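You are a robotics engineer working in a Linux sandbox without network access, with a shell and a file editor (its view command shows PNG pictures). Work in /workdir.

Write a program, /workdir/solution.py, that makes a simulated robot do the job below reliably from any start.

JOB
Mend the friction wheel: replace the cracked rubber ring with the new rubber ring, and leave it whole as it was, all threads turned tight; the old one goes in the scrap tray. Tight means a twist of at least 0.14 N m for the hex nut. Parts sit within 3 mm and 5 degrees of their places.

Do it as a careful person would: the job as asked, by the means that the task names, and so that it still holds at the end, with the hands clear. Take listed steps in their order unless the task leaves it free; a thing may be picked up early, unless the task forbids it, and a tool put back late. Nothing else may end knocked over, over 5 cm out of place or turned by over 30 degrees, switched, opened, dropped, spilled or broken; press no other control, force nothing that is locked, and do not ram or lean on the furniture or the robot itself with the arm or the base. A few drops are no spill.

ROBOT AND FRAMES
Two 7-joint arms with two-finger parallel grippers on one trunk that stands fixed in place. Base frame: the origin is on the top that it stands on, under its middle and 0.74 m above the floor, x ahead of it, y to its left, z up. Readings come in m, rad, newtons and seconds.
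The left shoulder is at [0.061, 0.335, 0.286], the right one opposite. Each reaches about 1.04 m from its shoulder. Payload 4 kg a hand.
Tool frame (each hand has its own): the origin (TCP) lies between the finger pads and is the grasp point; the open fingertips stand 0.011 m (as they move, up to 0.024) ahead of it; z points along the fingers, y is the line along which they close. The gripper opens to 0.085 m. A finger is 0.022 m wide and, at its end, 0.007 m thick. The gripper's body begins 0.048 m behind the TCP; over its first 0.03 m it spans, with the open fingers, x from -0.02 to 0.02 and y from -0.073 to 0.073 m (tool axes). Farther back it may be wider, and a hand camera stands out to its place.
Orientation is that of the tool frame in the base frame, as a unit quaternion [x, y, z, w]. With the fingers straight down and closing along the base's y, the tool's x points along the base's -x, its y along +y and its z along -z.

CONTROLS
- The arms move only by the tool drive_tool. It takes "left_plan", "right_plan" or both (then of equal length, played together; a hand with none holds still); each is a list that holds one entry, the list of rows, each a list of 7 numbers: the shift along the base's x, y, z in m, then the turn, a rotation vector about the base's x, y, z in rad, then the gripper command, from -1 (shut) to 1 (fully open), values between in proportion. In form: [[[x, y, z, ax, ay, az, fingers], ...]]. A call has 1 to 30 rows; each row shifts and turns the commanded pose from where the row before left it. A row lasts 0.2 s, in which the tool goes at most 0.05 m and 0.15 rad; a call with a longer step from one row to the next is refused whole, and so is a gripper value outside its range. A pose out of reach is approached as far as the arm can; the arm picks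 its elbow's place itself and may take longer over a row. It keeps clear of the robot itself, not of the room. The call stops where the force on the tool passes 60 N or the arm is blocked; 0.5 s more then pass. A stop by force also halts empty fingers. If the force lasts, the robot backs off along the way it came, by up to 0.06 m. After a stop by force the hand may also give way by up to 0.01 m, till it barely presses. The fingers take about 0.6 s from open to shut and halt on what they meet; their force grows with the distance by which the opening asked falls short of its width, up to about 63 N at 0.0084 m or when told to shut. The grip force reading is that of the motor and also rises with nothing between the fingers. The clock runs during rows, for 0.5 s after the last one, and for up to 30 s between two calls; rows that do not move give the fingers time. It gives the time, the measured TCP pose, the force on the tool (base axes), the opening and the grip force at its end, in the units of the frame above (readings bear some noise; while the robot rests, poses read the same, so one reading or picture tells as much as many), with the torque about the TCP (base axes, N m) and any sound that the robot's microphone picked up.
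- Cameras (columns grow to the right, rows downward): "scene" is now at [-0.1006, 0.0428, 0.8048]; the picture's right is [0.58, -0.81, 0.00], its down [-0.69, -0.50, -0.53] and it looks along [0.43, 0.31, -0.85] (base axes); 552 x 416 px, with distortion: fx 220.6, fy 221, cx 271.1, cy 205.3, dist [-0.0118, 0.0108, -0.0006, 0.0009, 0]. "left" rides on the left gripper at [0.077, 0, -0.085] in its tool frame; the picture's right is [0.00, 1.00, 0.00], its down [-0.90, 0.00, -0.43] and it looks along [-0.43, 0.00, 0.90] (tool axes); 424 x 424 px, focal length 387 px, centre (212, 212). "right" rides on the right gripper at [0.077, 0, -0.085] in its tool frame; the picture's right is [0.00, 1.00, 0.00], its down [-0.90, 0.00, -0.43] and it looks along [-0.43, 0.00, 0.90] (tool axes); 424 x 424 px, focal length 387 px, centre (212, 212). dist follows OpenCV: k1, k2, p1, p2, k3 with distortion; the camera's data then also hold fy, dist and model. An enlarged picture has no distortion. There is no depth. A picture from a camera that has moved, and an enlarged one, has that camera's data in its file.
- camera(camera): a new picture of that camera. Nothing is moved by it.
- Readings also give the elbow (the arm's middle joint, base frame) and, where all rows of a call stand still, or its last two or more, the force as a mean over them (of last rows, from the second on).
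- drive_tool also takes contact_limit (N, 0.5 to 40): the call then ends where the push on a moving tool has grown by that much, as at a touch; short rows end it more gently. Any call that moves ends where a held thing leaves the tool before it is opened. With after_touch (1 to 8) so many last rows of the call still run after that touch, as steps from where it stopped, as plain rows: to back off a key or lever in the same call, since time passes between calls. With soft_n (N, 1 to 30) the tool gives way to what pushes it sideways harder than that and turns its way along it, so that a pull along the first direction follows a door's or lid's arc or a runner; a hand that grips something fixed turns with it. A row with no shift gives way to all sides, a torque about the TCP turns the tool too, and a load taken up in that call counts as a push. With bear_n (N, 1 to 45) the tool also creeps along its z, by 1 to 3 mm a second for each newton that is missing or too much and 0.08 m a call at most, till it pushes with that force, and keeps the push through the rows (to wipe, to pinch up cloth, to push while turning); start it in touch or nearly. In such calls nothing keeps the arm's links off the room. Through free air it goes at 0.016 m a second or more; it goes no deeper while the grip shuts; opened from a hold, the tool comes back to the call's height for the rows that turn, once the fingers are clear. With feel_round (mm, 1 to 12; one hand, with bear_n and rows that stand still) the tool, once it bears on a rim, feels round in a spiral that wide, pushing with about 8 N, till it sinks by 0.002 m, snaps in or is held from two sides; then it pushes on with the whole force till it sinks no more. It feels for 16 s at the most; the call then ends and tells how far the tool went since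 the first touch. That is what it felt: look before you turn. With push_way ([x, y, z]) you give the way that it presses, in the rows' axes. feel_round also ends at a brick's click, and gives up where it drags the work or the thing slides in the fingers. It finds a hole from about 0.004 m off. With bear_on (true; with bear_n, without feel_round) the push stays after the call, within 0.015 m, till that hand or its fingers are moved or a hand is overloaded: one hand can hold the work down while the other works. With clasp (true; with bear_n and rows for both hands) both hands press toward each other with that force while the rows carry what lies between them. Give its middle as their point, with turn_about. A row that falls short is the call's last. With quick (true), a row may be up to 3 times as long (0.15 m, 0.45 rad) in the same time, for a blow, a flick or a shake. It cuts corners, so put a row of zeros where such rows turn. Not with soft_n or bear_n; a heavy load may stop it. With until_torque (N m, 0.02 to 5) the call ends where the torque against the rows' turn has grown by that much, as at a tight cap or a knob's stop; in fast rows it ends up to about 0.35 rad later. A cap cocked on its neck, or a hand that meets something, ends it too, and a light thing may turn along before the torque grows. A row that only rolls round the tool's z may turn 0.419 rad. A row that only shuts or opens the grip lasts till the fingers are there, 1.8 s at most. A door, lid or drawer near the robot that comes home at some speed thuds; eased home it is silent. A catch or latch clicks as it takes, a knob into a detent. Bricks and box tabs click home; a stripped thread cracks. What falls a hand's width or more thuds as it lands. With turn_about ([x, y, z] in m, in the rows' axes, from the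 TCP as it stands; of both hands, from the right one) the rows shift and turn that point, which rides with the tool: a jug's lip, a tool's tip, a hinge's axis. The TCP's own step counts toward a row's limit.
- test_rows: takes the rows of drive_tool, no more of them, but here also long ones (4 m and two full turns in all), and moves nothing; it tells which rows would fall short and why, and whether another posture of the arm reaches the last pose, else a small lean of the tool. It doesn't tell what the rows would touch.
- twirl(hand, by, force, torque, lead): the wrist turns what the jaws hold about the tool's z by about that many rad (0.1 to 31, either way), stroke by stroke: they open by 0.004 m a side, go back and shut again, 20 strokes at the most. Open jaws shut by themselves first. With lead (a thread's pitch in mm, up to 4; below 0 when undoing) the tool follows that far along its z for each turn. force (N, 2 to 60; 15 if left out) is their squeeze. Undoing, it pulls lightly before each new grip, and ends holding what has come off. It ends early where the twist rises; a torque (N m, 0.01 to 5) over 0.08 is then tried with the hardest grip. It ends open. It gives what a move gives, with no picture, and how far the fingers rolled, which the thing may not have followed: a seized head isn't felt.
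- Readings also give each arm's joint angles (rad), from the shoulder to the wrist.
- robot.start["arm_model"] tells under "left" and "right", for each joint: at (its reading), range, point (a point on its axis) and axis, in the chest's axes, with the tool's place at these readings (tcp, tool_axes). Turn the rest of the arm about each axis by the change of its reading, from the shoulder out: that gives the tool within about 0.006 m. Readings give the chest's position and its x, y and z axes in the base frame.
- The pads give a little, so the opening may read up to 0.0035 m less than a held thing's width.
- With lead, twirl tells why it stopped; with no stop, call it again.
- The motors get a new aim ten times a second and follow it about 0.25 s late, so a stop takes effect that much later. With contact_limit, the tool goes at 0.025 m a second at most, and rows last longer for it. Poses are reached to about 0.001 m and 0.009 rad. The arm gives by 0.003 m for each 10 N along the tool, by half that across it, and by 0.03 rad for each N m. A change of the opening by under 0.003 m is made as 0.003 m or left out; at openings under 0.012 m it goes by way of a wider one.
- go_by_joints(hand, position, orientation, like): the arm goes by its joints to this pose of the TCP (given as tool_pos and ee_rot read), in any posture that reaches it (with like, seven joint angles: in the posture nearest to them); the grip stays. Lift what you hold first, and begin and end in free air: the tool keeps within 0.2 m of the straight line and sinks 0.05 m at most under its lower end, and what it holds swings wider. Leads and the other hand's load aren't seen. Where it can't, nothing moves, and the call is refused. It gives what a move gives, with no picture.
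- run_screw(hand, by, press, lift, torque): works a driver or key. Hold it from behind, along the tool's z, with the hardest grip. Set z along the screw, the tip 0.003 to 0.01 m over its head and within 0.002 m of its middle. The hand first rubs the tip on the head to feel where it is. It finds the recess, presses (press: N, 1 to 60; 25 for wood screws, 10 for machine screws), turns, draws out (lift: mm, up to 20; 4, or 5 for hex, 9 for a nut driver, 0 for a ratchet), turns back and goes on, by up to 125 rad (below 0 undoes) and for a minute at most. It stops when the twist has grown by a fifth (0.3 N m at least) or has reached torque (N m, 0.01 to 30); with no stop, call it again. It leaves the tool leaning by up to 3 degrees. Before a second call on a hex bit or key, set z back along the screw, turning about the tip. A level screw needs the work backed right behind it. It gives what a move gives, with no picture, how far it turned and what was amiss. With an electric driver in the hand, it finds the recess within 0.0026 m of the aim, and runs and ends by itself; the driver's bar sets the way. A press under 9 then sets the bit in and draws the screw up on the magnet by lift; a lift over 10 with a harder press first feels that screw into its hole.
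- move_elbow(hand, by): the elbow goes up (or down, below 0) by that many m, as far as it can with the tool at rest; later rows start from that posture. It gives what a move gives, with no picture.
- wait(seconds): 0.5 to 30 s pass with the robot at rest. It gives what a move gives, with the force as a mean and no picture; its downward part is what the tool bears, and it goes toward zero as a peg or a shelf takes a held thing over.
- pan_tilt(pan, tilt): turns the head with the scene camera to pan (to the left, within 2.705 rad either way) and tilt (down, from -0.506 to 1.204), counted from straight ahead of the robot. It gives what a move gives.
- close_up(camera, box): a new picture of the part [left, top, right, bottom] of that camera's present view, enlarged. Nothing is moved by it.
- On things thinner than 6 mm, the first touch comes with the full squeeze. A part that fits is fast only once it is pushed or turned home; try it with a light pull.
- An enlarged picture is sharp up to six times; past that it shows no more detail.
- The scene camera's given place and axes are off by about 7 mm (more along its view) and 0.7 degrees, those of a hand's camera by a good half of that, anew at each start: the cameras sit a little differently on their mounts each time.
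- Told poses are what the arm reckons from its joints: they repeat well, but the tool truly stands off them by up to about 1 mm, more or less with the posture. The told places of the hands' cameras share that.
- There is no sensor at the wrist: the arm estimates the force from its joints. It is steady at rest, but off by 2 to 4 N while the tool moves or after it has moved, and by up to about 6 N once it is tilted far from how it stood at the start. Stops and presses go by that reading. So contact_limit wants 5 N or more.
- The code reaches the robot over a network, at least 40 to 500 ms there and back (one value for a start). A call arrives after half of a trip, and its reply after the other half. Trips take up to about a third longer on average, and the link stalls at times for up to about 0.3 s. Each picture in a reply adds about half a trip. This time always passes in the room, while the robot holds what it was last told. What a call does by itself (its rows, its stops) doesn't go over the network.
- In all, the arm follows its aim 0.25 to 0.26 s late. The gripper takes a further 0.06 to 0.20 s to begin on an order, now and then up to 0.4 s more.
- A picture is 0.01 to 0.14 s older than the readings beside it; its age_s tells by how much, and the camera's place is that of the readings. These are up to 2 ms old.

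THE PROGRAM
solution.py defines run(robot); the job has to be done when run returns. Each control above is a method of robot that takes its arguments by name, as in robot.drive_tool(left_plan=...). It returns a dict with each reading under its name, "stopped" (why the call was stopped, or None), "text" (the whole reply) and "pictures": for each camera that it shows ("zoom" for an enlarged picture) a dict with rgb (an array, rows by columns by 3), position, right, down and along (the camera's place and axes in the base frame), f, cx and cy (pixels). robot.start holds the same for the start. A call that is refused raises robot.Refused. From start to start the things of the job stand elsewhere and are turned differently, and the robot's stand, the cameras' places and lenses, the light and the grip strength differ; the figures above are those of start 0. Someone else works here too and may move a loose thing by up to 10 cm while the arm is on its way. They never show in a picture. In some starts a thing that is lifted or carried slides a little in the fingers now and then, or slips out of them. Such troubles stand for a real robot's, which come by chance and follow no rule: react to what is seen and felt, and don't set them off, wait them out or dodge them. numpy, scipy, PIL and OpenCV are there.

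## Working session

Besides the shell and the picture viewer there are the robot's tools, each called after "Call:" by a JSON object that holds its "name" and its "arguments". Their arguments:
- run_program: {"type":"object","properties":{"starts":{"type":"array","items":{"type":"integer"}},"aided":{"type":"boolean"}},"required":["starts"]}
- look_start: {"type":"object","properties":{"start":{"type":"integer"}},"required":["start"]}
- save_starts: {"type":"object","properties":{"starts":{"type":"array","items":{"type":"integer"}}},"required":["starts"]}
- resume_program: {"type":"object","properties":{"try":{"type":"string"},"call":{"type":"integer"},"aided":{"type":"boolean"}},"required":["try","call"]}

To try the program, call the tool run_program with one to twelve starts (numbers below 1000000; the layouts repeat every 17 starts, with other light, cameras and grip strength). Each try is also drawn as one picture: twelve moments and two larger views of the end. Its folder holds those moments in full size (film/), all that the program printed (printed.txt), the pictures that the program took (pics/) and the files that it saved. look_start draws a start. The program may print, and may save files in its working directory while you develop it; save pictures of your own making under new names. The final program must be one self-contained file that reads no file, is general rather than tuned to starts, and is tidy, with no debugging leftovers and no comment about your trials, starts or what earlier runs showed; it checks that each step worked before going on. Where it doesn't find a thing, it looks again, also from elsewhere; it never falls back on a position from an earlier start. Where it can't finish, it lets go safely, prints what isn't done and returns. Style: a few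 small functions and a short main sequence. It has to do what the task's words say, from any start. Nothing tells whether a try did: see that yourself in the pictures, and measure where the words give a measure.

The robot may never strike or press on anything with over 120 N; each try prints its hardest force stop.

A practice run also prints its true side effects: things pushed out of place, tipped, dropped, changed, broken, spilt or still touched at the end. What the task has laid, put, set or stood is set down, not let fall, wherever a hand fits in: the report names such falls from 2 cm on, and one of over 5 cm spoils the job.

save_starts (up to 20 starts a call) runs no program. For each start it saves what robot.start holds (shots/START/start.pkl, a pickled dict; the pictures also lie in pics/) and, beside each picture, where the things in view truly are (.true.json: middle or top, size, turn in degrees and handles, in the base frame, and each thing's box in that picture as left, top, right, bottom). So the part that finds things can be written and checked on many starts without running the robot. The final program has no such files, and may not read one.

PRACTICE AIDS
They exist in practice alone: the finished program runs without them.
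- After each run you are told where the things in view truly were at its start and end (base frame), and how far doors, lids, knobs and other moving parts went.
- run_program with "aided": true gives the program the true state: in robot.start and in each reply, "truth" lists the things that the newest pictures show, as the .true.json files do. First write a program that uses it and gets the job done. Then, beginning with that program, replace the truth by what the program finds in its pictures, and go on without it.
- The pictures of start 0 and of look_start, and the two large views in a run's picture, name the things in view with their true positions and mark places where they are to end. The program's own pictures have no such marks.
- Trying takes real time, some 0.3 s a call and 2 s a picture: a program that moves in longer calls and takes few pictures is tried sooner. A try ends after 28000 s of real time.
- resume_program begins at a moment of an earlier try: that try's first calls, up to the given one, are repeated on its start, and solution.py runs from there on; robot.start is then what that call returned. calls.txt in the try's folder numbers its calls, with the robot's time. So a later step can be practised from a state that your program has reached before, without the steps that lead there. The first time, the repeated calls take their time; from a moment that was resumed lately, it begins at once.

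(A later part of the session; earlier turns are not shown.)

```bash
cd /workdir && ls && wc -l main.py && cat mk.sh && sed -n 1,420p main.py
```

```text
__pycache__
bl.py
cases.py
core.py
debug.py
dev.py
dmont.py
exp.py
expn.py
far.txt
fast.py
fr.py
ft.py
fv.py
gfit.py
last.sh
lib.py
main.py
main_v1.py
main_v2.py
main_v3.py
main_v4.py
main_v5.py
mk.sh
mont.py
motion.py
names.py
nd.py
ne.py
ne2.py
ne3.py
ortho.py
pics
pv.py
runs
sc.py
seize.py
shots
sights.py
slip.py
slipn.py
slipw.py
solution.py
start0
t1.py
t2.py
t3.py
vision.py
vtest.py
vtest2.py
vtest3.py
vtest4.py
we.py
1137 main.py
#!/bin/bash
# practice build: main.py + optional patch files + logging
cat main.py "$@" debug.py > solution.py && python3 -m py_compile solution.py; wc -l main.py
"""Replace the cracked rubber ring of the friction wheel with the new one.

The arm beside the wheel breaks the nuts loose with the wrench. The other arm, which has
room to stand upright, takes the wheel apart, changes the ring and puts it together again.
"""
import math
from collections import namedtuple
from contextlib import suppress
from itertools import product

import cv2
import numpy as np
from scipy.optimize import least_squares
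from scipy.spatial.transform import Rotation as Rot

D = math.radians
UP = np.array([0.0, 0.0, 1.0])
TRIES = 14

# The robot: tool-frame points, the hand as balls (x, y, z, radius), and the room to leave round its posts.
OPEN = 0.085
FINGERTIPS, WRIST = np.array([0, 0, 0.0245]), np.array([0, 0, -0.31])
BALLS = np.array([(x, side * y, z, r) for x, y, z, r in (
    (-0.007, 0.017, 0.018, 0.005), (0.007, 0.017, 0.018, 0.005), (0, 0.04, -0.025, 0.02), (0, 0.05, -0.07, 0.025),
    (0, 0.01, -0.15, 0.035), (0, 0.01, -0.24, 0.04), (0.075, 0.025, -0.095, 0.025)) for side in (-1, 1)])
POSTS = (((0.0, 0.0), 0.16), ((0.06, 0.33), 0.14), ((0.06, -0.33), 0.14))
HOLD, PRESS = {}, dict(bear_n=8, push_way=[0, 0, -1])

# The wheel: heights of the seats, and the thread.
RING_SEAT, PLATE_SEAT, NUT_SEAT, THREAD_START, NUT_TOP = 0.033, 0.047, 0.05, 0.0575, 0.06
STUD_CIRCLE, STROKE_RISE = 0.035, 0.00125 / 6


class Trouble(Exception):
    """A step did not work."""


class Failure(Exception):
    """A step did not work, however often it was tried."""


class Seized(Failure):
    """A nut is too tight for the fingers."""


def wrap(angle, period=2 * math.pi):
    return (angle + period / 2) % period - period / 2


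def at(xy, z):
    return np.array([xy[0], xy[1], z], float)


def ray(angle):
    return np.stack([np.cos(angle), np.sin(angle)], -1)


def bearing(v):
    return math.atan2(v[1], v[0])


def gap(a, b):
    return math.hypot(a[0] - b[0], a[1] - b[1])


def spokes(count, first=0.0):
    return first + np.arange(count) * 2 * math.pi / count


def attitude(yaw, lean):
    """Fingers down, the camera's side facing `yaw`, the hand leaning that way by `lean`."""
    return Rot.from_euler('ZYX', [yaw, lean, math.pi])


# ---------------------------------------------------------------- what the things look like

# A material: weights on log(red, green, blue) that make it stand out by about 1, and its hue (red/green, green/blue).
BRASS, STEEL, RED = np.array([(0, 2, -2, 0.15, 0.9), (5, 0, -5, 0, 0), (2, -2, 0, 0.9, 0)])
GREY, BLACK = np.array([(3, 0, -3, 0, 0), (-0.6, -0.6, -0.6, 0, 0)])
ORANGES = np.array([(2, -2, 0, 0.65, 0.75), (0, 2, -2, 0.65, 0.75)])
# Weights that turn a step in those logs into steps in brightness and in hue.
CHANGE = np.array([(0.4, 4, 0), (0.4, -4, 3), (0.4, 0, -3)])

# An outline. grain: the step of a search; period: the turn after which it looks the same, 0 if round;
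# anywhere: it is to be told from any background, not only from the usual one.
Shape = namedtuple('Shape', 'grain period radius height edges anywhere', defaults=[False])
# How a thing is taken: `wall` from its axis and `rise` over its foot, by the tool's point `pad`.
# In a tight spot one of the `shifts` along the pads helps. The hand then pitches by `pitch` to stand it up.
Grasp = namedtuple('Grasp', 'turns leans wall rise pad opening squeeze width shifts pitch', defaults=[[0], 0])
# A way in which a fallen thing may lie. whole: its outline tells enough to take it straight to its place;
# clear: the contrast at which that outline counts as seen.
Lie = namedtuple('Lie', 'shape grasp pitches whole clear', defaults=[0.64])


def rim(tint, radius, foot, top, count, centre=(0, 0)):
    """Edge points (x, y, normal, foot, top, tint) of a round wall; a negative radius is a hole."""
    return [[*(centre + radius * n), *n, foot, top, *tint] for n in ray(spokes(count))]


def flats(tint, sides, foot, top, centre=(0, 0)):
    """Edge points of a prism; a side is its distance from the axis, its width and its number of points."""
    return [[*(centre + depth * n + width * s * np.array([-n[1], n[0]])), *n, foot, top, *tint]
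            for n, (depth, width, count) in zip(ray(spokes(len(sides))), sides) for s in np.linspace(-0.35, 0.35, count)]


def holes(radius, foot, top):
    return [e for centre in STUD_CIRCLE * ray(spokes(3)) for e in rim(BRASS, -radius, foot, top, 10, centre)]


def ring_shape(tint):
    return Shape(0.006, 0, 0.063, 0.014, np.array(rim(tint, 0.063, 0.002, 0.012, 24) + rim(tint, -0.046, 0.002, 0.012, 24)))


DISC = Shape(0.008, 0, 0.07, 0.066, np.array(rim(BRASS, 0.056, 0.048, 0.05, 24)))
WHEEL = Shape(0.004, D(120), 0.07, 0.066, np.array(
    rim(BRASS, 0.056, 0.048, 0.05, 36) + rim(BRASS, -0.0115, 0.062, 0.062, 12) + holes(0.0073, NUT_TOP, NUT_TOP)))
PLATE = Shape(0.003, D(120), 0.056, 0.017, np.array(rim(BRASS, 0.056, 0.001, 0.003, 36) + holes(0.0048, 0, 0.003)))
NUT = Shape(0.0015, D(60), 0.008, 0.01, np.array(
    flats(STEEL, [(0.0065, 0.0075, 3)] * 6, 0.01, 0.01) + rim(BLACK, 0.004, 0.01, 0.01, 6)))
NEW_RING, OLD_RING, SCRAP_RING = ring_shape(BLACK), ring_shape(GREY), ring_shape(-RED)
TRAY = Shape(0.012, D(90), 0.115, 0.03, np.array(flats(RED, [(0.085, 0.17, 5)] * 4, 0.004, 0.03)))
STAND = Shape(0.005, D(90), 0.05, 0.038, np.array(flats(BLACK, [(0.035, 0.07, 5)] * 4, 0, 0.038)))
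WRENCH = Shape(0.006, D(180), 0.047, 0.102, np.array(
    [e for tint in ORANGES for e in flats(tint, [(0.045, 0.01, 2), (0.008, 0.1, 5)] * 2, 0.087, 0.101)]))
WRENCH_REST = 0.006

NUT_GRASP = Grasp([D(30)], [0, D(12), D(20)], 0, 0.002, FINGERTIPS, 0.024, 0.009, 0.013)
PLATE_GRASP = Grasp(spokes(6), [0, D(12)], 0, 0.005, FINGERTIPS, 0.045, 0.02, 0.0327)
RING_GRASP = Grasp([D(90), D(-90)], [0, D(10), D(20)], 0.0545, 0.005, FINGERTIPS, 0.033, 0.008, 0.0182)
WRENCH_GRASP = Grasp(spokes(2), [D(25)], 0, 0.091, np.zeros(3), 0.04, 0, 0.0156)

TILTED_RING = Shape(0.006, 0, 0.063, 0.014, np.array(
    rim(GREY, 0.063, 0.002, 0.012, 32) + rim(GREY, -0.046, 0.002, 0.012, 12)), True)
TILTED_PLATE = Shape(0.005, 0, 0.056, 0.017, np.array(
    rim(BRASS, 0.056, 0.001, 0.003, 32) + rim(BRASS, -0.0115, 0.017, 0.017, 4)), True)
STANDING_NUT = Shape(0.0014, D(60), 0.008, 0.01, np.array(
    flats(STEEL, [(0.0065, 0.006, 3)] * 6, 0.01, 0.01) + rim(STEEL, -0.004, 0.01, 0.01, 12)), True)
LYING_NUT = Shape(0.0014, D(180), 0.008, 0.007, np.array(
    flats(STEEL, [(0.005, 0.006, 4), (0.00375, 0.009, 5)] * 2, 0.0065, 0.0065)), True)
LYING_WRENCH = Shape(0.004, D(360), 0.1, 0.01, np.array(
    flats(ORANGES[0], [(0.008, 0.1, 6), (0.045, 0.01, 2)] * 2, -0.005, 0.005, (0.094, 0))
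    + flats(STEEL, [(0, 0, 0), (0.004, 0.06, 4)] * 2, 0, 0, (0.055, 0))
    + flats(STEEL, [(0, 0, 0), (0.01, 0.02, 2), (0.012, 0.014, 2), (0.01, 0.02, 2)], 0, 0, (0.012, 0))), True)
RING_LIES = [Lie(TILTED_RING, RING_GRASP, np.arange(0.05, 0.9, 0.15), True)]
PLATE_LIES = [Lie(TILTED_PLATE, PLATE_GRASP, np.arange(0.05, 0.9, 0.15), False)]
LOOSE_NUT_GRASP = NUT_GRASP._replace(shifts=[0, -0.008, 0.008])
NUT_LIES = [Lie(STANDING_NUT, LOOSE_NUT_GRASP, [0], False),
            Lie(LYING_NUT, LOOSE_NUT_GRASP._replace(turns=spokes(2), rise=-0.005, squeeze=0.006, pitch=D(55)), [0], False)]
WRENCH_LIES = [Lie(WRENCH._replace(anywhere=True), WRENCH_GRASP, [0], False),
               Lie(LYING_WRENCH, Grasp([0], [D(20), D(35)], 0.048, -0.0075, FINGERTIPS, 0.025, 0, 0.008, [0], D(90)),
                   np.arange(-0.8, 0.5, 0.2), False, 0.56)]


# ---------------------------------------------------------------- seeing

class View:
    """A picture with its camera. A hand's camera is corrected by its mount, and its fingers are blanked out."""

    def __init__(self, picture, hand=None):
        self.picture, self.hand = picture, hand
        self.image = cv2.GaussianBlur(np.log(picture['rgb'].astype(np.float32) + 12), (0, 0), 0.8)
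        self.aim(hand.mount if hand else np.zeros(6))
        for side in (-1, 1) if hand else ():
            inner = hand.read('gripper_width') / 2 - 0.002
            finger = [(x, side * y, z) for x in (-0.015, 0.015)
                      for y, z in ((inner, 0.026), (inner + 0.014, 0.026), (inner, -0.035), (0.075, -0.035))]
            self.hide(hand.read('tool_pos') + Rot.from_quat(hand.read('ee_rot')).apply(finger))

    def hide(self, corners):
        cv2.fillConvexPoly(self.image, cv2.convexHull(self.project(corners).astype(np.int32)), (math.nan,) * 3)

    def aim(self, mount):
        told = np.array([self.picture[k] for k in ('right', 'down', 'along')])
        self.mount = mount
        self.position = self.picture['position'] + mount[:3] @ told
        self.axes = Rot.from_rotvec(mount[3:]).as_matrix() @ told

    def project(self, points):
        p, (right, down, along) = self.picture, np.tensordot(self.axes, points - self.position, (1, -1))
        along = np.maximum(along, 1e-3)
        return np.stack([p['f'] * right / along + (p['cx'] - 0.5), p.get('fy', p['f']) * down / along + (p['cy'] - 0.5)], -1)

    def colours(self, points):
        """Log colours at a table of points; NaN where they are out of sight."""
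        return cv2.remap(self.image, self.project(points).astype(np.float32), None, cv2.INTER_LINEAR,
                         borderValue=(math.nan,) * 3)


def outline(view, shape, pose):
    """The shape's silhouette at pose (x, y, z, angle, pitch): points and their normals."""
    edges, turn = shape.edges, Rot.from_euler('ZY', pose[3:])
    normals = turn.apply(np.c_[edges[:, 2:4], np.zeros(len(edges))])
    foot, top = (pose[:3] + turn.apply(edges[:, [0, 1, k]]) for k in (4, 5))
    facing = np.sum(normals * (view.position - top), axis=1, keepdims=True) > 0
    return np.where(facing, foot, top), normals


def standout(shape, inside, outside):
    """How much the colours inside the shape's edges stand out from those outside."""
    if shape.anywhere:
        return np.linalg.norm((inside - outside) @ CHANGE, axis=-1)
    return np.sum((inside - outside) * shape.edges[:, 6:9], axis=-1)


def contrast(view, shape, pose, shifts):
    """How well the outline shows, from 0 to 1, at each shift from the pose."""
    points, normals = outline(view, shape, pose)
    inside, outside = (view.colours(points + side * shape.grain * normals + shifts[:, None]) for side in (-1, 1))
    steps = standout(shape, inside, outside)
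    if shape.anywhere:
        hues = shape.edges[:, 9:]
        uneven = standout(shape, inside, np.roll(inside, 1, axis=1))
        off_hue = np.linalg.norm(np.diff(inside) + hues, axis=-1) / (0.4 + 0.4 * np.linalg.norm(hues, axis=1))
        steps /= (steps + 3 * uneven + 0.15) * (1 + off_hue ** 4)
    else:
        steps = np.tanh(steps)
    return np.nansum(steps, axis=1) / np.maximum(np.isfinite(steps).sum(axis=1), 0.6 * len(normals))


def trace(view, shape, pose, span):
    """Where the picture's edges lie within `span` of the outline: pixels, and normals weighted by contrast."""
    points, normals = outline(view, shape, pose)
    offsets = np.linspace(-span, span, 25)
    colours = view.colours(points + offsets[:, None, None] * normals)
    profiles = standout(shape, colours[0], colours).T
    profiles[np.isnan(profiles).any(axis=1)] = 0
    rises = np.maximum(np.gradient(profiles, axis=1), 0)
    peaks = np.maximum(rises - 0.5 * rises.max(axis=1, keepdims=True), 0) + 1e-9
    found = points + normals * (peaks @ offsets / peaks.sum(axis=1))[:, None]
    along = view.project(found + 0.001 * np.cross(normals, UP)) - view.project(found)
    weights = np.tanh(rises.sum(axis=1)) / (np.linalg.norm(along, axis=1) + 1e-9)
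    return view.project(found), along[:, ::-1] * (1, -1) * weights[:, None]


def fit(views, shape, pose, play=(0.02, 0.02, 0, 1, 0), mount_play=(0,) * 6):
    """The pose, and within `mount_play` the camera's mount, that lay the outline best on the edges."""
    start, scale = np.r_[pose, views[0].mount], np.r_[play, mount_play]
    free, best = scale > 0, start.copy()

    def misses(change):
        best[free] = start[free] + change * scale[free]
        found = [change]
        for view, (pixels, normals) in zip(views, traces):
            view.aim(best[5:].copy())
            found.append(np.sum((view.project(outline(view, shape, best[:5])[0]) - pixels) * normals, axis=1))
        return np.concatenate(found)

    change, pixel = np.zeros(free.sum()), np.linalg.norm(views[0].position - pose[:3]) / views[0].picture['f']
    for span in (1.5, 0.9, 0.5):
        traces = [trace(view, shape, best[:5], max(span * shape.grain, 3 * pixel)) for view in views]
        change = least_squares(misses, change, loss='soft_l1', f_scale=0.7).x
        misses(change)
    return best[:5]


def scan(views, shape, pose, reach, taken=(), heights=(0,), pitches=(0,)):
    """(contrast, pose) of the best match within `reach` of a pose and off the `taken` cylinders."""
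    steps = np.arange(-reach, reach + 1e-6, shape.grain)
    shifts = np.stack(np.meshgrid(steps, steps, heights), -1).reshape(-1, 3)
    centres = pose[:3] + shifts
    pixels = views[0].project(centres + UP * shape.height) / views[0].image.shape[1::-1]
    wanted = (np.abs(pixels - 0.5) < 0.7).all(axis=1) & (np.abs(centres[:, 0] - 0.18) < 0.24)
    for *spot, radius, _ in taken:
        wanted &= np.linalg.norm(centres[:, :2] - spot, axis=1) > radius
    shifts, best = shifts[wanted], (0, pose)
    for pitch in pitches:
        count = max(1, round(shape.period / D(10) if shape.period else 25 * abs(pitch)))
        for turn in wrap(np.arange(count) / count, 1) * (shape.period or D(360)):
            for some in np.array_split(shifts, len(shifts) // 20000 + 1) if len(shifts) else ():
                turned = pose + (0, 0, 0, turn, pitch)
                scores = contrast(views[0], shape, turned, some)
                likely = np.argsort(-scores)[:1 + len(some) // 20]
                scores = np.mean([scores[likely], *(contrast(view, shape, turned, some[likely]) for view in views[1:])], axis=0)
                if scores.max() > best[0]:
                    best = scores.max(), turned + (*some[likely[scores.argmax()]], 0, 0)
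    return best


def locate(view, shape, pose, reach, taken=()):
    """The pose of a shape that lies level within `reach` of the given pose; None if it does not show."""
    score, pose = scan([view], shape, pose, reach, taken)
    return fit([view], shape, pose) if score > 0.5 else None


def locate_fallen(views, lie, point, reach, taken):
    """(contrast to spare, pose, lie) of a thing that may lie at any height and slope within `reach` of a point."""
    for view in views:
        for *spot, radius, top in taken:
            view.hide(np.c_[spot + radius * ray(spokes(12)), np.full(12, top)])
    heights = np.arange(0, 0.075, min(4 * lie.shape.grain, 0.012))
    pose = scan(views, lie.shape, np.r_[point[:2], 0, 0, 0], reach, taken, heights, lie.pitches)[1]
    pose = fit(views, lie.shape, pose, (0.02, 0.02, 0.02, 1, 0.3 * (len(lie.pitches) > 1)))
    score = (pose[2] > -0.008) * np.mean([contrast(view, lie.shape, pose, np.zeros((1, 3))) for view in views])
    return score - lie.clear, pose, lie


def bare_table(views):
    """Points of the blue top, each with its distance from anything else."""
    cells = np.stack(np.meshgrid(np.arange(0, 0.48, 0.01), np.arange(-0.8, 0.8, 0.01), [0.0]), -1)[:, :, 0]
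    warmths = [view.colours(cells) @ (1, 0, -1) for view in views]
    blue = np.any([warmth < np.nanpercentile(warmth, 20) + 0.2 for warmth in warmths], axis=0).astype(np.uint8)
    room = 0.01 * cv2.distanceTransform(np.pad(blue, 1), cv2.DIST_L2, 5)[1:-1, 1:-1]
    return cells[::2, ::2].reshape(-1, 3), room[::2, ::2].ravel()


# ---------------------------------------------------------------- moving

class Stance(namedtuple('Stance', 'point yaw lean tip', defaults=[FINGERTIPS])):
    """A pose of a hand: its tool-frame point `tip` lies at `point`."""

    def of(self, local):
        return self.point + attitude(self.yaw, self.lean).apply(local - self.tip)

    def by(self, tip):
        return self._replace(point=self.of(tip), tip=tip)

    def raised(self, height):
        return self._replace(point=self.point + UP * height)


def route(a, b, shoulder):
    """Waypoints from a to b, bent round the trunk and the arms' bases, and widely round the arm's own shoulder."""
    points = np.linspace(a[:2], b[:2], 2 + int(gap(a, b) / 0.08))
    for post, widest in (*POSTS, (shoulder, 0.27)):
        for p in points[1:-1]:
            room = min(widest, *(gap(end, post) + 0.4 * gap(end, p) for end in (a, b)))
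            if gap(p, post) < room:
                p[0] = post[0] + math.sqrt(room ** 2 - (p[1] - post[1]) ** 2)
    return points


class Hand:
    """An arm. A leg of its moves is a dict with any of a Stance's fields and the fingers' width."""

    def __init__(self, robot, side):
        self.robot, self.side, self.state = robot, side, robot.start
        self.sign = 1 if side == 'left' else -1
        self.shoulder = np.array([0.061, 0.335 * self.sign, 0.286])
        self.tip, self.width, self.mount = FINGERTIPS, OPEN, np.zeros(6)
        self.wheel = self.home = self.held = self.grip = self.aimed = None
        self.yaw = self.ahead(self.read('tool_pos')) - self.sign * self.read('joint angles')[6]
        self.sync()

    def read(self, name):
        return np.array(self.state[f'{self.side}_{name}'])

    def ahead(self, point):
        return bearing(point - self.shoulder)

    def sync(self):
        """Plan on from the measured pose."""
        self.pos, self.rot = self.read('tool_pos'), Rot.from_quat(self.read('ee_rot'))
        yaw, self.lean, _ = self.rot.as_euler('ZYX')
        self.yaw += wrap(yaw - self.yaw)

    @property
    def point(self):
        return self.pos + self.rot.apply(self.tip)

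    @property
    def stance(self):
        return Stance(self.point, self.yaw, self.lean, self.tip)

    def look(self):
        return View(self.robot.camera(camera=self.side)['pictures'][self.side], self)

    def rows(self, legs, step, turn):
        pos, rot, yaw, lean, width, tip, rows = self.pos, self.rot, self.yaw, self.lean, self.width, self.tip, []
        for leg in legs:
            tip, width = leg.get('tip', tip), leg.get('width', width)
            now = np.array([*(pos + rot.apply(tip)), yaw, lean])
            yaw, lean = leg.get('yaw', yaw), leg.get('lean', lean)
            goal = np.array([*leg.get('point', now[:3]), yaw, lean])
            sweep = math.hypot(*(goal - now)[3:])
            way = np.linalg.norm((goal - now)[:3]) + sweep * np.linalg.norm(tip)
            for q in np.linspace(now, goal, 1 + max(1, math.ceil(max(sweep / turn, way / step))))[1:]:
                r = attitude(*q[3:])
                p = q[:3] - r.apply(tip)
                rows.append([*(p - pos).tolist(), *(r * rot.inv()).as_rotvec().tolist(), min(2 * width / OPEN - 1, 1)])
                pos, rot = p, r
        return rows, (pos, rot, yaw, lean, width, tip)

    def can(self, *legs):
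        try:
            reply = self.robot.test_rows(**{self.side + '_plan': [self.rows(legs, 0.6, 1.3)[0]]})
        except self.robot.Refused:
            return False
        return 'fall short' not in reply['text']

    def go(self, *legs, step=0.035, turn=0.13, **options):
        """Drive the legs; True if a touch ended them."""
        rows, goal = self.rows(legs, step, turn)
        for i in range(0, len(rows), 30):
            try:
                self.state = self.robot.drive_tool(**{self.side + '_plan': [rows[i:i + 30]]}, **options)
            except self.robot.Refused as refusal:
                raise Trouble(f'the {self.side} arm refused: {refusal}')
            stopped = self.state['stopped'] or ('out of reach' in self.state['text'] and 'out of reach')
            if stopped:
                break
        self.pos, self.rot, self.yaw, self.lean, self.width, self.tip = goal
        if stopped:
            self.sync()
            if 'as much as was asked' not in self.state['text'] and 'feel_round' not in options:
                raise Trouble(f'the {self.side} arm stopped: {stopped}')
        return bool(stopped)

    def lower(self, stance, slack=0.0):
        """Come straight down to a stance, or `slack` past it, until something is touched; the height left."""
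        self.tip = stance.tip
        for _ in range(2):
            self.sync()
            above = stance.raised(self.point[2] - stance.point[2])
            touched = self.go(above._asdict(), HOLD, stance.raised(-slack)._asdict(), HOLD, step=0.005, contact_limit=7)
            self.sync()
            left = self.point[2] - stance.point[2]
            if not touched or left < 0.002:
                break
            self.go(dict(point=self.point + UP * 0.003))
        return left
```

```bash
cd /workdir && sed -n 420,800p main.py
```

```text
        return left

    def feel_round(self, stance, radius):
        """Bear down and search round for a way in; the height left to the stance."""
        self.go(HOLD, HOLD, feel_round=radius, **PRESS)
        self.sync()
        return self.point[2] - stance.point[2]

    def lift(self, height, limit=20):
        """Rise gently; True if nothing held the hand back."""
        self.sync()
        start = self.point
        self.go(dict(point=start + UP * height), HOLD, step=min(height / 3, 0.005), contact_limit=limit)
        self.sync()
        return self.point[2] - start[2] > 0.7 * height

    def comes_free(self):
        """Pull lightly at what the fingers hold, and go back if it stays."""
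        self.sync()
        stance = self.stance
        free = self.lift(0.006, limit=7) or self.lift(0.006, limit=7)
        if not free:
            self.go(stance._asdict())
        return free

    def let_go(self, width):
        """Open and draw back: upward, or along the fingers if they lie low."""
        self.sync()
        self.held, self.tip = None, FINGERTIPS
        back = UP if self.lean > D(-40) else -self.rot.apply(UP)
        with suppress(Trouble):
            self.go(dict(width=width), HOLD, HOLD, dict(point=self.point + 0.05 * back), HOLD, step=0.015)

    def holds(self):
        """Something keeps the fingers from closing as far as they were told to."""
        return self.read('gripper_width') > self.width + 0.002

    def grips(self, grasp):
        return self.holds() and abs(self.read('gripper_width') - grasp.width) < 0.004

    def straighten(self):
        """Bring the elbow back over the line from shoulder to hand."""
        ahead = self.ahead(self.pos)
        like = [-self.sign * ahead, 0.4, 0, 1.6, 0, 1.2, -self.sign * (self.yaw - ahead)]
        if np.abs(self.read('joint angles') - like)[[0, 2]].max() > 0.7:
            try:
                self.state = self.robot.go_by_joints(hand=self.side, position=self.pos.tolist(),
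                                                     orientation=self.rot.as_quat().tolist(), like=like)
            except self.robot.Refused as refusal:
                print('The elbow stays where it is:', refusal)
            self.sync()


# ---------------------------------------------------------------- the things

# Where a thing can lie, the angles it may have there, how far the hand has to turn there, and how it slopes.
Place = namedtuple('Place', 'point angles swing slope', defaults=[0, (0, 0)])


class Part:
    """A thing with its last known pose and, if it belongs in the wheel, its seat.

    It is `lost` when that pose is in doubt, and has a `lie` when it has been found after that.
    """

    def __init__(self, name, shape, grasp=None, lies=(), rest=0.0):
        self.name, self.shape, self.usual_grasp, self.lies, self.rest = name, shape, grasp, lies, rest
        self.pose = self.seat = self.lie = None
        self.seated = self.lost = False

    @property
    def grasp(self):
        return self.lie.grasp if self.lie else self.usual_grasp

    def settle(self, pose, lie=None):
        self.pose, self.lie, self.seated, self.lost = pose, lie, False, False
        if lie and self.seat and (gap(pose, self.seat.point) < 0.002 + 0.1 * self.shape.radius
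                                  and pose[2] < self.seat.point[2] + 0.006):
            self.sit()

    def sit(self):
        self.pose, self.lie, self.seated = np.r_[self.seat.point, self.seat.angles[0], 0], None, True

    def place(self):
        if self.seated:
            return self.seat
        count = {0: 12, D(60): 6}.get((self.lie or self).shape.period, 1)
        return Place(self.pose[:3], spokes(count, self.pose[3]), 0, self.pose[4] * ray(self.pose[3]))

    def loosen(self, hand, stance):
        """Get the seated part ready to be taken; the stance to take it from."""
        return stance

    def detach(self, hand, stance):
        """Free the gripped part from its seat."""

    def attach(self, hand, left):
        """Bring the held part home, from `left` over its seat; False if it does not go on."""
        return left < 0.002 or left < 0.02 and hand.feel_round(hand.aimed, 4) < 0.002


class Nut(Part):
    """Turned by the fingertips, a sixth of a turn at a stroke, so that they stay clear of the hub.

    Its seat is the start of the thread; `lowest` is what the fingers feel of its top when it is run down.
    """

    lowest = None

    def strokes(self, hand, stance, way, count=1, squeeze=NUT_GRASP.squeeze, sweep=D(60)):
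        """Let go, turn back, grip and turn on, `count` times; way is 1 to undo and -1 to do up."""
        start = stance._replace(yaw=stance.yaw - D(30) * (1 + way))
        stroke = [dict(width=NUT_GRASP.opening), start._asdict(), HOLD, dict(width=squeeze),
                  dict(point=start.point + UP * way * STROKE_RISE, yaw=start.yaw + way * sweep), HOLD]
        for done in range(0, count, 3):
            hand.go(stroke[0])
            hand.sync()
            hand.go(*(stroke * min(3, count - done))[1:], turn=0.36, quick=True)
            if hand.read('gripper_width') < NUT_GRASP.width - 0.002:
                raise Trouble(f'the {self.name} is not between the fingers')

    def feel_top(self, hand, stance):
        """Touch the top with shut fingers, and end with them open round the nut."""
        hand.go(dict(width=NUT_GRASP.opening), stance.raised(0.024)._asdict(), dict(width=0), HOLD)
        top = hand.lower(stance)
        hand.go(stance.raised(0.024)._asdict(), dict(width=NUT_GRASP.opening), HOLD)
        if hand.lower(stance) > 0.003:
            raise Trouble(f'the fingers do not get round the {self.name}')
        return top

    def feel_axis(self, hand, stance):
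        """Each grip draws the hand onto the stud's axis along the line of closing; two of them fix it."""
        lines = ray(stance.yaw + np.array([D(90), D(30)]))
        levels = []
        for line in lines:
            hand.go(dict(yaw=hand.yaw + wrap(bearing(line) - D(90) - hand.yaw)), HOLD, dict(width=NUT_GRASP.squeeze), HOLD)
            if not hand.grips(NUT_GRASP):
                raise Trouble(f'the grip on the {self.name} failed')
            levels.append(line @ (hand.read('tool_pos') + Rot.from_quat(hand.read('ee_rot')).apply(stance.tip))[:2])
            hand.go(dict(width=NUT_GRASP.opening))
        self.seat.point[:2] = np.linalg.solve(lines, levels)

    def spin(self, hand, stance, height):
        """Run it along the stud to `height` strokes over its lowest; the low stance that it is turned from."""
        for tried in range(8):
            low = stance._replace(point=at(self.seat.point, NUT_SEAT))
            top = self.feel_top(hand, low)
            if self.lowest is None:
                self.feel_axis(hand, low)
                self.lowest, low = top, stance._replace(point=at(self.seat.point, NUT_SEAT))
            count = round(height - (top - self.lowest) / STROKE_RISE)
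            if abs(count) <= 3:
                return low
            if tried and count > 0 and top < self.lowest + 0.001:
                raise Seized(f'the {self.name} is still tight')
            self.strokes(hand, low, np.sign(count), abs(count))
        raise Failure(f'the {self.name} does not turn')

    def loosen(self, hand, stance):
        return self.spin(hand, stance, 30).raised(THREAD_START - NUT_SEAT)

    def detach(self, hand, stance):
        for _ in range(16):
            if hand.comes_free():
                return
            self.strokes(hand, stance, 1)
        raise Trouble(f'the {self.name} does not come off')

    def attach(self, hand, left):
        for feel in (False, True) if left < 0.003 else ():
            if feel:
                hand.lower(hand.aimed, slack=0.004)
                hand.feel_round(hand.aimed, 3)
            hand.go(HOLD, dict(yaw=hand.aimed.yaw - D(60)), HOLD, bear_n=5, push_way=[0, 0, -1])
            if not hand.comes_free():
                return True
        return False

    def tighten(self, hand, stance):
        """Run it down until it wedges the fingers apart, then finish with a hard grip."""
        low = self.spin(hand, stance, 2)
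        for _ in range(12):
            self.strokes(hand, low, -1, sweep=D(30))
            if hand.read('gripper_width') < NUT_GRASP.width + 0.0008:
                hand.go(dict(yaw=low.yaw - D(60)), HOLD)
            if hand.read('gripper_width') >= NUT_GRASP.width + 0.0008:
                return self.strokes(hand, low, -1, squeeze=0)
        raise Trouble(f'the {self.name} does not get tight')


class Bench:
    """What is known of the table, and the two arms that work on it."""

    def __init__(self, robot):
        self.robot, self.hands = robot, (Hand(robot, 'left'), Hand(robot, 'right'))
        self.wheel, self.tray, self.stand = Part('wheel', DISC), Part('scrap tray', TRAY), Part('wrench stand', STAND)
        self.wrench = Part('wrench', WRENCH, WRENCH_GRASP, WRENCH_LIES, WRENCH_REST)
        self.plate = Part('side plate', PLATE, PLATE_GRASP, PLATE_LIES)
        self.old_ring = Part('cracked ring', OLD_RING, RING_GRASP, RING_LIES)
        self.new_ring = Part('new ring', NEW_RING, RING_GRASP, RING_LIES)
        self.nuts = [Nut(f'{nth} nut', NUT, NUT_GRASP, NUT_LIES) for nth in ('first', 'second', 'third')]
        self.parts = [self.wheel, self.tray, self.stand, self.wrench, self.plate, self.old_ring, self.new_ring, *self.nuts]
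        self.near = self.far = self.busy = self.table = None
        self.pins, self.snags = [], []

    # ------------------------------------------------------------ getting about

    def obstacles(self, without=None):
        """Upright cylinders (x, y, radius, top) for the things that lie about."""
        return np.array([(*p.pose[:2], p.shape.radius, p.pose[2] + p.shape.height) for p in self.parts
                         if p.pose is not None and not p.seated and p not in (without, *(h.held for h in self.hands))]
                        + [(0, 0, 0, 0)])

    def strain(self, hand, stance, swing=0):
        """How awkward a stance is: for the arm, for the things round the hand, and by how it went before."""
        pins = self.pins if any(p.lie and gap(p.pose, stance.point) < 0.001 for p in self.parts) else []
        things = np.array([thing for thing in (*self.obstacles(), *pins) if gap(thing, stance.point) > 0.6 * thing[2]])
        snags = [gap(s.of(FINGERTIPS), stance.of(FINGERTIPS)) for s in self.snags if abs(wrap(s.yaw - stance.yaw, D(180))) < D(25)]
        total = abs(stance.lean) / D(10) + sum(max(5 - distance / 0.003, 0) for distance in snags)
        for pose in (stance, stance._replace(yaw=stance.yaw + swing)):
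            wrist, balls = pose.of(WRIST), pose.of(BALLS[:, :3])
            twist = abs(pose.yaw - hand.ahead(wrist))
            if not 0.25 < np.linalg.norm(wrist - hand.shoulder) < 0.73 or twist > D(160) or (balls[4:, 2] < BALLS[4:, 3]).any():
                return math.inf
            aside = np.linalg.norm(balls[:, None, :2] - things[:, :2], axis=2) - things[:, 2]
            room = np.hypot(np.maximum(aside, 0), np.maximum(balls[:, 2:] - things[:, 3], 0)) - BALLS[:, 3:]
            excess = (*(0.015 - room.min(axis=0)) / 0.004, (0.32 - gap(wrist, hand.shoulder)) / 0.03,
                      (np.abs(balls[:, 0] - 0.19).max() - 0.18) / 0.03, (twist - D(100)) / D(30),
                      *[(0.17 - gap(p, other.shoulder)) / 0.02 for p in (wrist, *balls[-2:]) for other in self.hands])
            total += sum(max(e, 0) for e in excess) / 2
        return total

    def way(self, hand, start, goal, spread=0.06):
        """Legs that rise over the things on the way, cross over and end above or at the goal."""
        points, things = route(start.point, goal.point, hand.shoulder), self.obstacles()
        fine = np.concatenate([np.linspace(a, b, 5) for a, b in zip(points, points[1:])])
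        aside = np.linalg.norm(fine[:, None] - things[:, :2], axis=2).min(axis=0) - things[:, 2]
        height = np.select([aside < spread, aside < 0.15], [things[:, 3] + 0.025, things[:, 3] - 0.03], 0.03).max()
        legs = [dict(tip=goal.tip, point=at(start.point, max(height, start.point[2])))]
        for share, xy in zip(np.linspace(0, 1, len(points))[1:], points[1:]):
            z, yaw, lean = (a + share * (b - a) for a, b in zip((start.point[2], *start[1:3]), (goal.point[2], *goal[1:3])))
            legs.append(dict(point=at(xy, max(z, height)), yaw=yaw, lean=lean))
        return legs

    def stances(self, hand, places, turn=0.0, lean=0.0, tip=FINGERTIPS):
        """(strain, stance, place) for each way the hand can stand at the places, the easiest first."""
        options = []
        for rank, place in enumerate(places):
            for angle in place.angles:
                yaw = angle + turn + place.swing / 2
                along, across = ray(yaw + spokes(4)[:2]) @ place.slope
                middle = Stance(place.point - UP * math.sin(across) * tip[1], yaw, lean + along, tip)
                ahead = hand.ahead(middle.of(WRIST))
                stance = middle._replace(yaw=ahead + wrap(middle.yaw - ahead) - place.swing / 2)
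                cost = self.strain(hand, stance, place.swing) + abs(across) / D(8) + 0.1 * (rank + abs(wrap(yaw - ahead)))
                options.append((cost, stance, place))
        return sorted((o for o in options if o[0] < math.inf), key=lambda o: o[0])

    def visit(self, hand, options, spread=0.06):
        """Go above the first of the options that the arm can reach; its stance, or None."""
        hand.sync()
        for _, stance, place in options[:12]:
            legs = self.way(hand, hand.stance.by(stance.tip), stance, spread)
            if hand.can(*legs, stance._asdict(), dict(yaw=stance.yaw + place.swing)):
                hand.go(*legs, HOLD)
                return stance
        return None

    def park(self, hand):
        hand.sync()
        hand.tip = FINGERTIPS
        if gap(hand.point, hand.home.point) > 0.01 or hand.point[2] > 0.2:
            hand.go(*self.way(hand, hand.stance, hand.home), dict(width=OPEN), HOLD)
            hand.straighten()

    def use(self, hand):
        """Only one arm is out over the table at a time."""
        if self.busy not in (None, hand):
            self.park(self.busy)
        self.busy = hand
        return hand

    # ------------------------------------------------------------ finding things

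    def scene(self):
        return View(self.robot.camera(camera='scene')['pictures']['scene'])

    def taken(self, part):
        """Cylinders (x, y, radius, top) within the things that could be mistaken for a part."""
        twins = [p for p in self.parts if p is not part and p.pose is not None and p.lies and p.lies is part.lies]
        cylinders = [(*p.pose[:2], 0.007 + 0.3 * p.shape.radius, p.pose[2] + p.shape.height) for p in twins]
        if part in (self.stand, *self.nuts):
            cylinders.append((*self.wheel.pose[:2], 0.11 if part is self.stand else 0.011, WHEEL.height))
        return cylinders

    def sight(self, part, view, reach=0.13):
        """Look for a part round where it last was, or all over the table; True if it shows."""
        guess, reach = (part.pose, reach) if part.pose is not None else (np.array([0.18, 0, part.rest, 0, 0]), 0.8)
        for z in dict.fromkeys((min(guess[2], part.rest), part.rest)):
            pose = locate(view, part.shape, np.r_[guess[:2], z, guess[3], 0], reach, self.taken(part))
            if pose is not None:
                part.settle(pose)
                return True
        return False

    def look_at(self, hand, point, yaws, distance):
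        """A view of a point from the easiest stance; None if the arm gets to none."""
        place = Place(point, yaws)
        options = [(strain, stance.by(FINGERTIPS), place) for lean in (0, D(15), D(25))
                   for strain, stance, _ in self.stances(self.use(hand), [place], lean=lean, tip=UP * distance)]
        try:
            return hand.look() if self.visit(hand, sorted(options, key=lambda o: o[0])) else None
        except Trouble as trouble:
            print('No view from there:', trouble)
            return self.park(hand)

    def find(self, *parts):
        """Look where the first of the parts last was, then with the head's camera, then from station to station."""
        middle = self.wheel.pose if self.wheel.pose is not None else np.zeros(2)
        last = [at(p.pose, 0.03) for p in parts[:1] if p.pose is not None]
        stations = [at((x, middle[1] + y), 0.03) for x in (0.12, 0.3) for y in np.linspace(-0.36, 0.36, 5)]
        for point in [*last, None, *sorted(stations, key=lambda p: gap(p, (*last, self.near.home.point)[0]))]:
            view = self.scene() if point is None else self.look_at(self.hands[int(point[1] < 0)], point, spokes(12), 0.18)
            parts = [p for p in parts if not (view and (view.hand or p.shape is not NUT) and self.sight(p, view, 0.6))]
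            if not parts:
                return
        raise Trouble(f'the {parts[0].name} is not to be found')

    def look_round(self, point, distance):
        """Two views of a point from different sides, by one hand; none if neither hand gets them."""
        for hand in self.far, self.near:
            views = []
            for side in (-50, 50, 0, 120):
                yaws = hand.ahead(point) + np.radians([side, side - 10, side + 10])
                views += filter(None, [self.look_at(hand, point, yaws, distance)])
                if len(views) == 2:
                    return views
        return []

    def examine(self, part, spot):
        """Look for a part round a spot, however it may lie, from afar and then from close by; True if it shows."""
        point, distance = at(spot, 0.02), 0.15 + part.shape.radius
        for reach, doubt in ((0.11, 0.13), (0.006 + part.shape.radius, 0)):
            views = self.look_round(point, distance) if abs(point[0] - 0.2) < 0.21 else []
            if not views:
                return False
            spare, pose, lie = max((locate_fallen(views, lie, point, reach, self.taken(part)) for lie in part.lies),
                                   key=lambda match: match[0])
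            if spare < -doubt:
                return False
            point, distance = pose[:3], 0.07 + lie.shape.radius
        part.settle(pose, lie)
        return True

    def search(self, part):
        """Find a lost part: round where it last was, then all over the table."""
        last = part.pose
        if part.lies and any(self.examine(part, last[:2] + offset) for offset in [(0, 0), *0.12 * ray(spokes(6))]):
            return
        self.find(part)
        if part.lies and not self.examine(part, part.pose):
            part.pose, part.lost = last, True
            raise Trouble(f'the {part.name} is not to be found')

    def calibrate(self, hand):
        """Look at the wheel from several sides: that gives its pose and the camera's mount for this arm."""
        views, pose = [], self.wheel.pose
        for offset, distance in ((-60, 0.09), (-20, 0.12), (20, 0.09), (60, 0.12), (0, 0.08), (90, 0.09), (-90, 0.09)):
            view = len(views) < 4 and self.look_at(hand, at(pose, NUT_SEAT), [self.near.ahead(pose[:3]) + D(offset)], distance)
            found = locate(view, WHEEL, pose, 0.05) if view else None
            if found is not None:
                views, pose = views + [view], found
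        if len(views) < 2:
            raise Trouble(f'the {hand.side} hand cannot get a good look at the wheel')
        hand.wheel = self.wheel.pose = fit(views, WHEEL, pose, (0.02, 0.02, 0.0003, 1, 0), (0.004,) * 3 + (0.007,) * 3)
        hand.mount = views[0].mount

    def survey(self):
        """Draw the arms aside and find everything."""
        scenes = [View(self.robot.start['pictures']['scene'])]
        side = self.wheel.pose[1] if self.sight(self.wheel, scenes[0]) else 0.0
```

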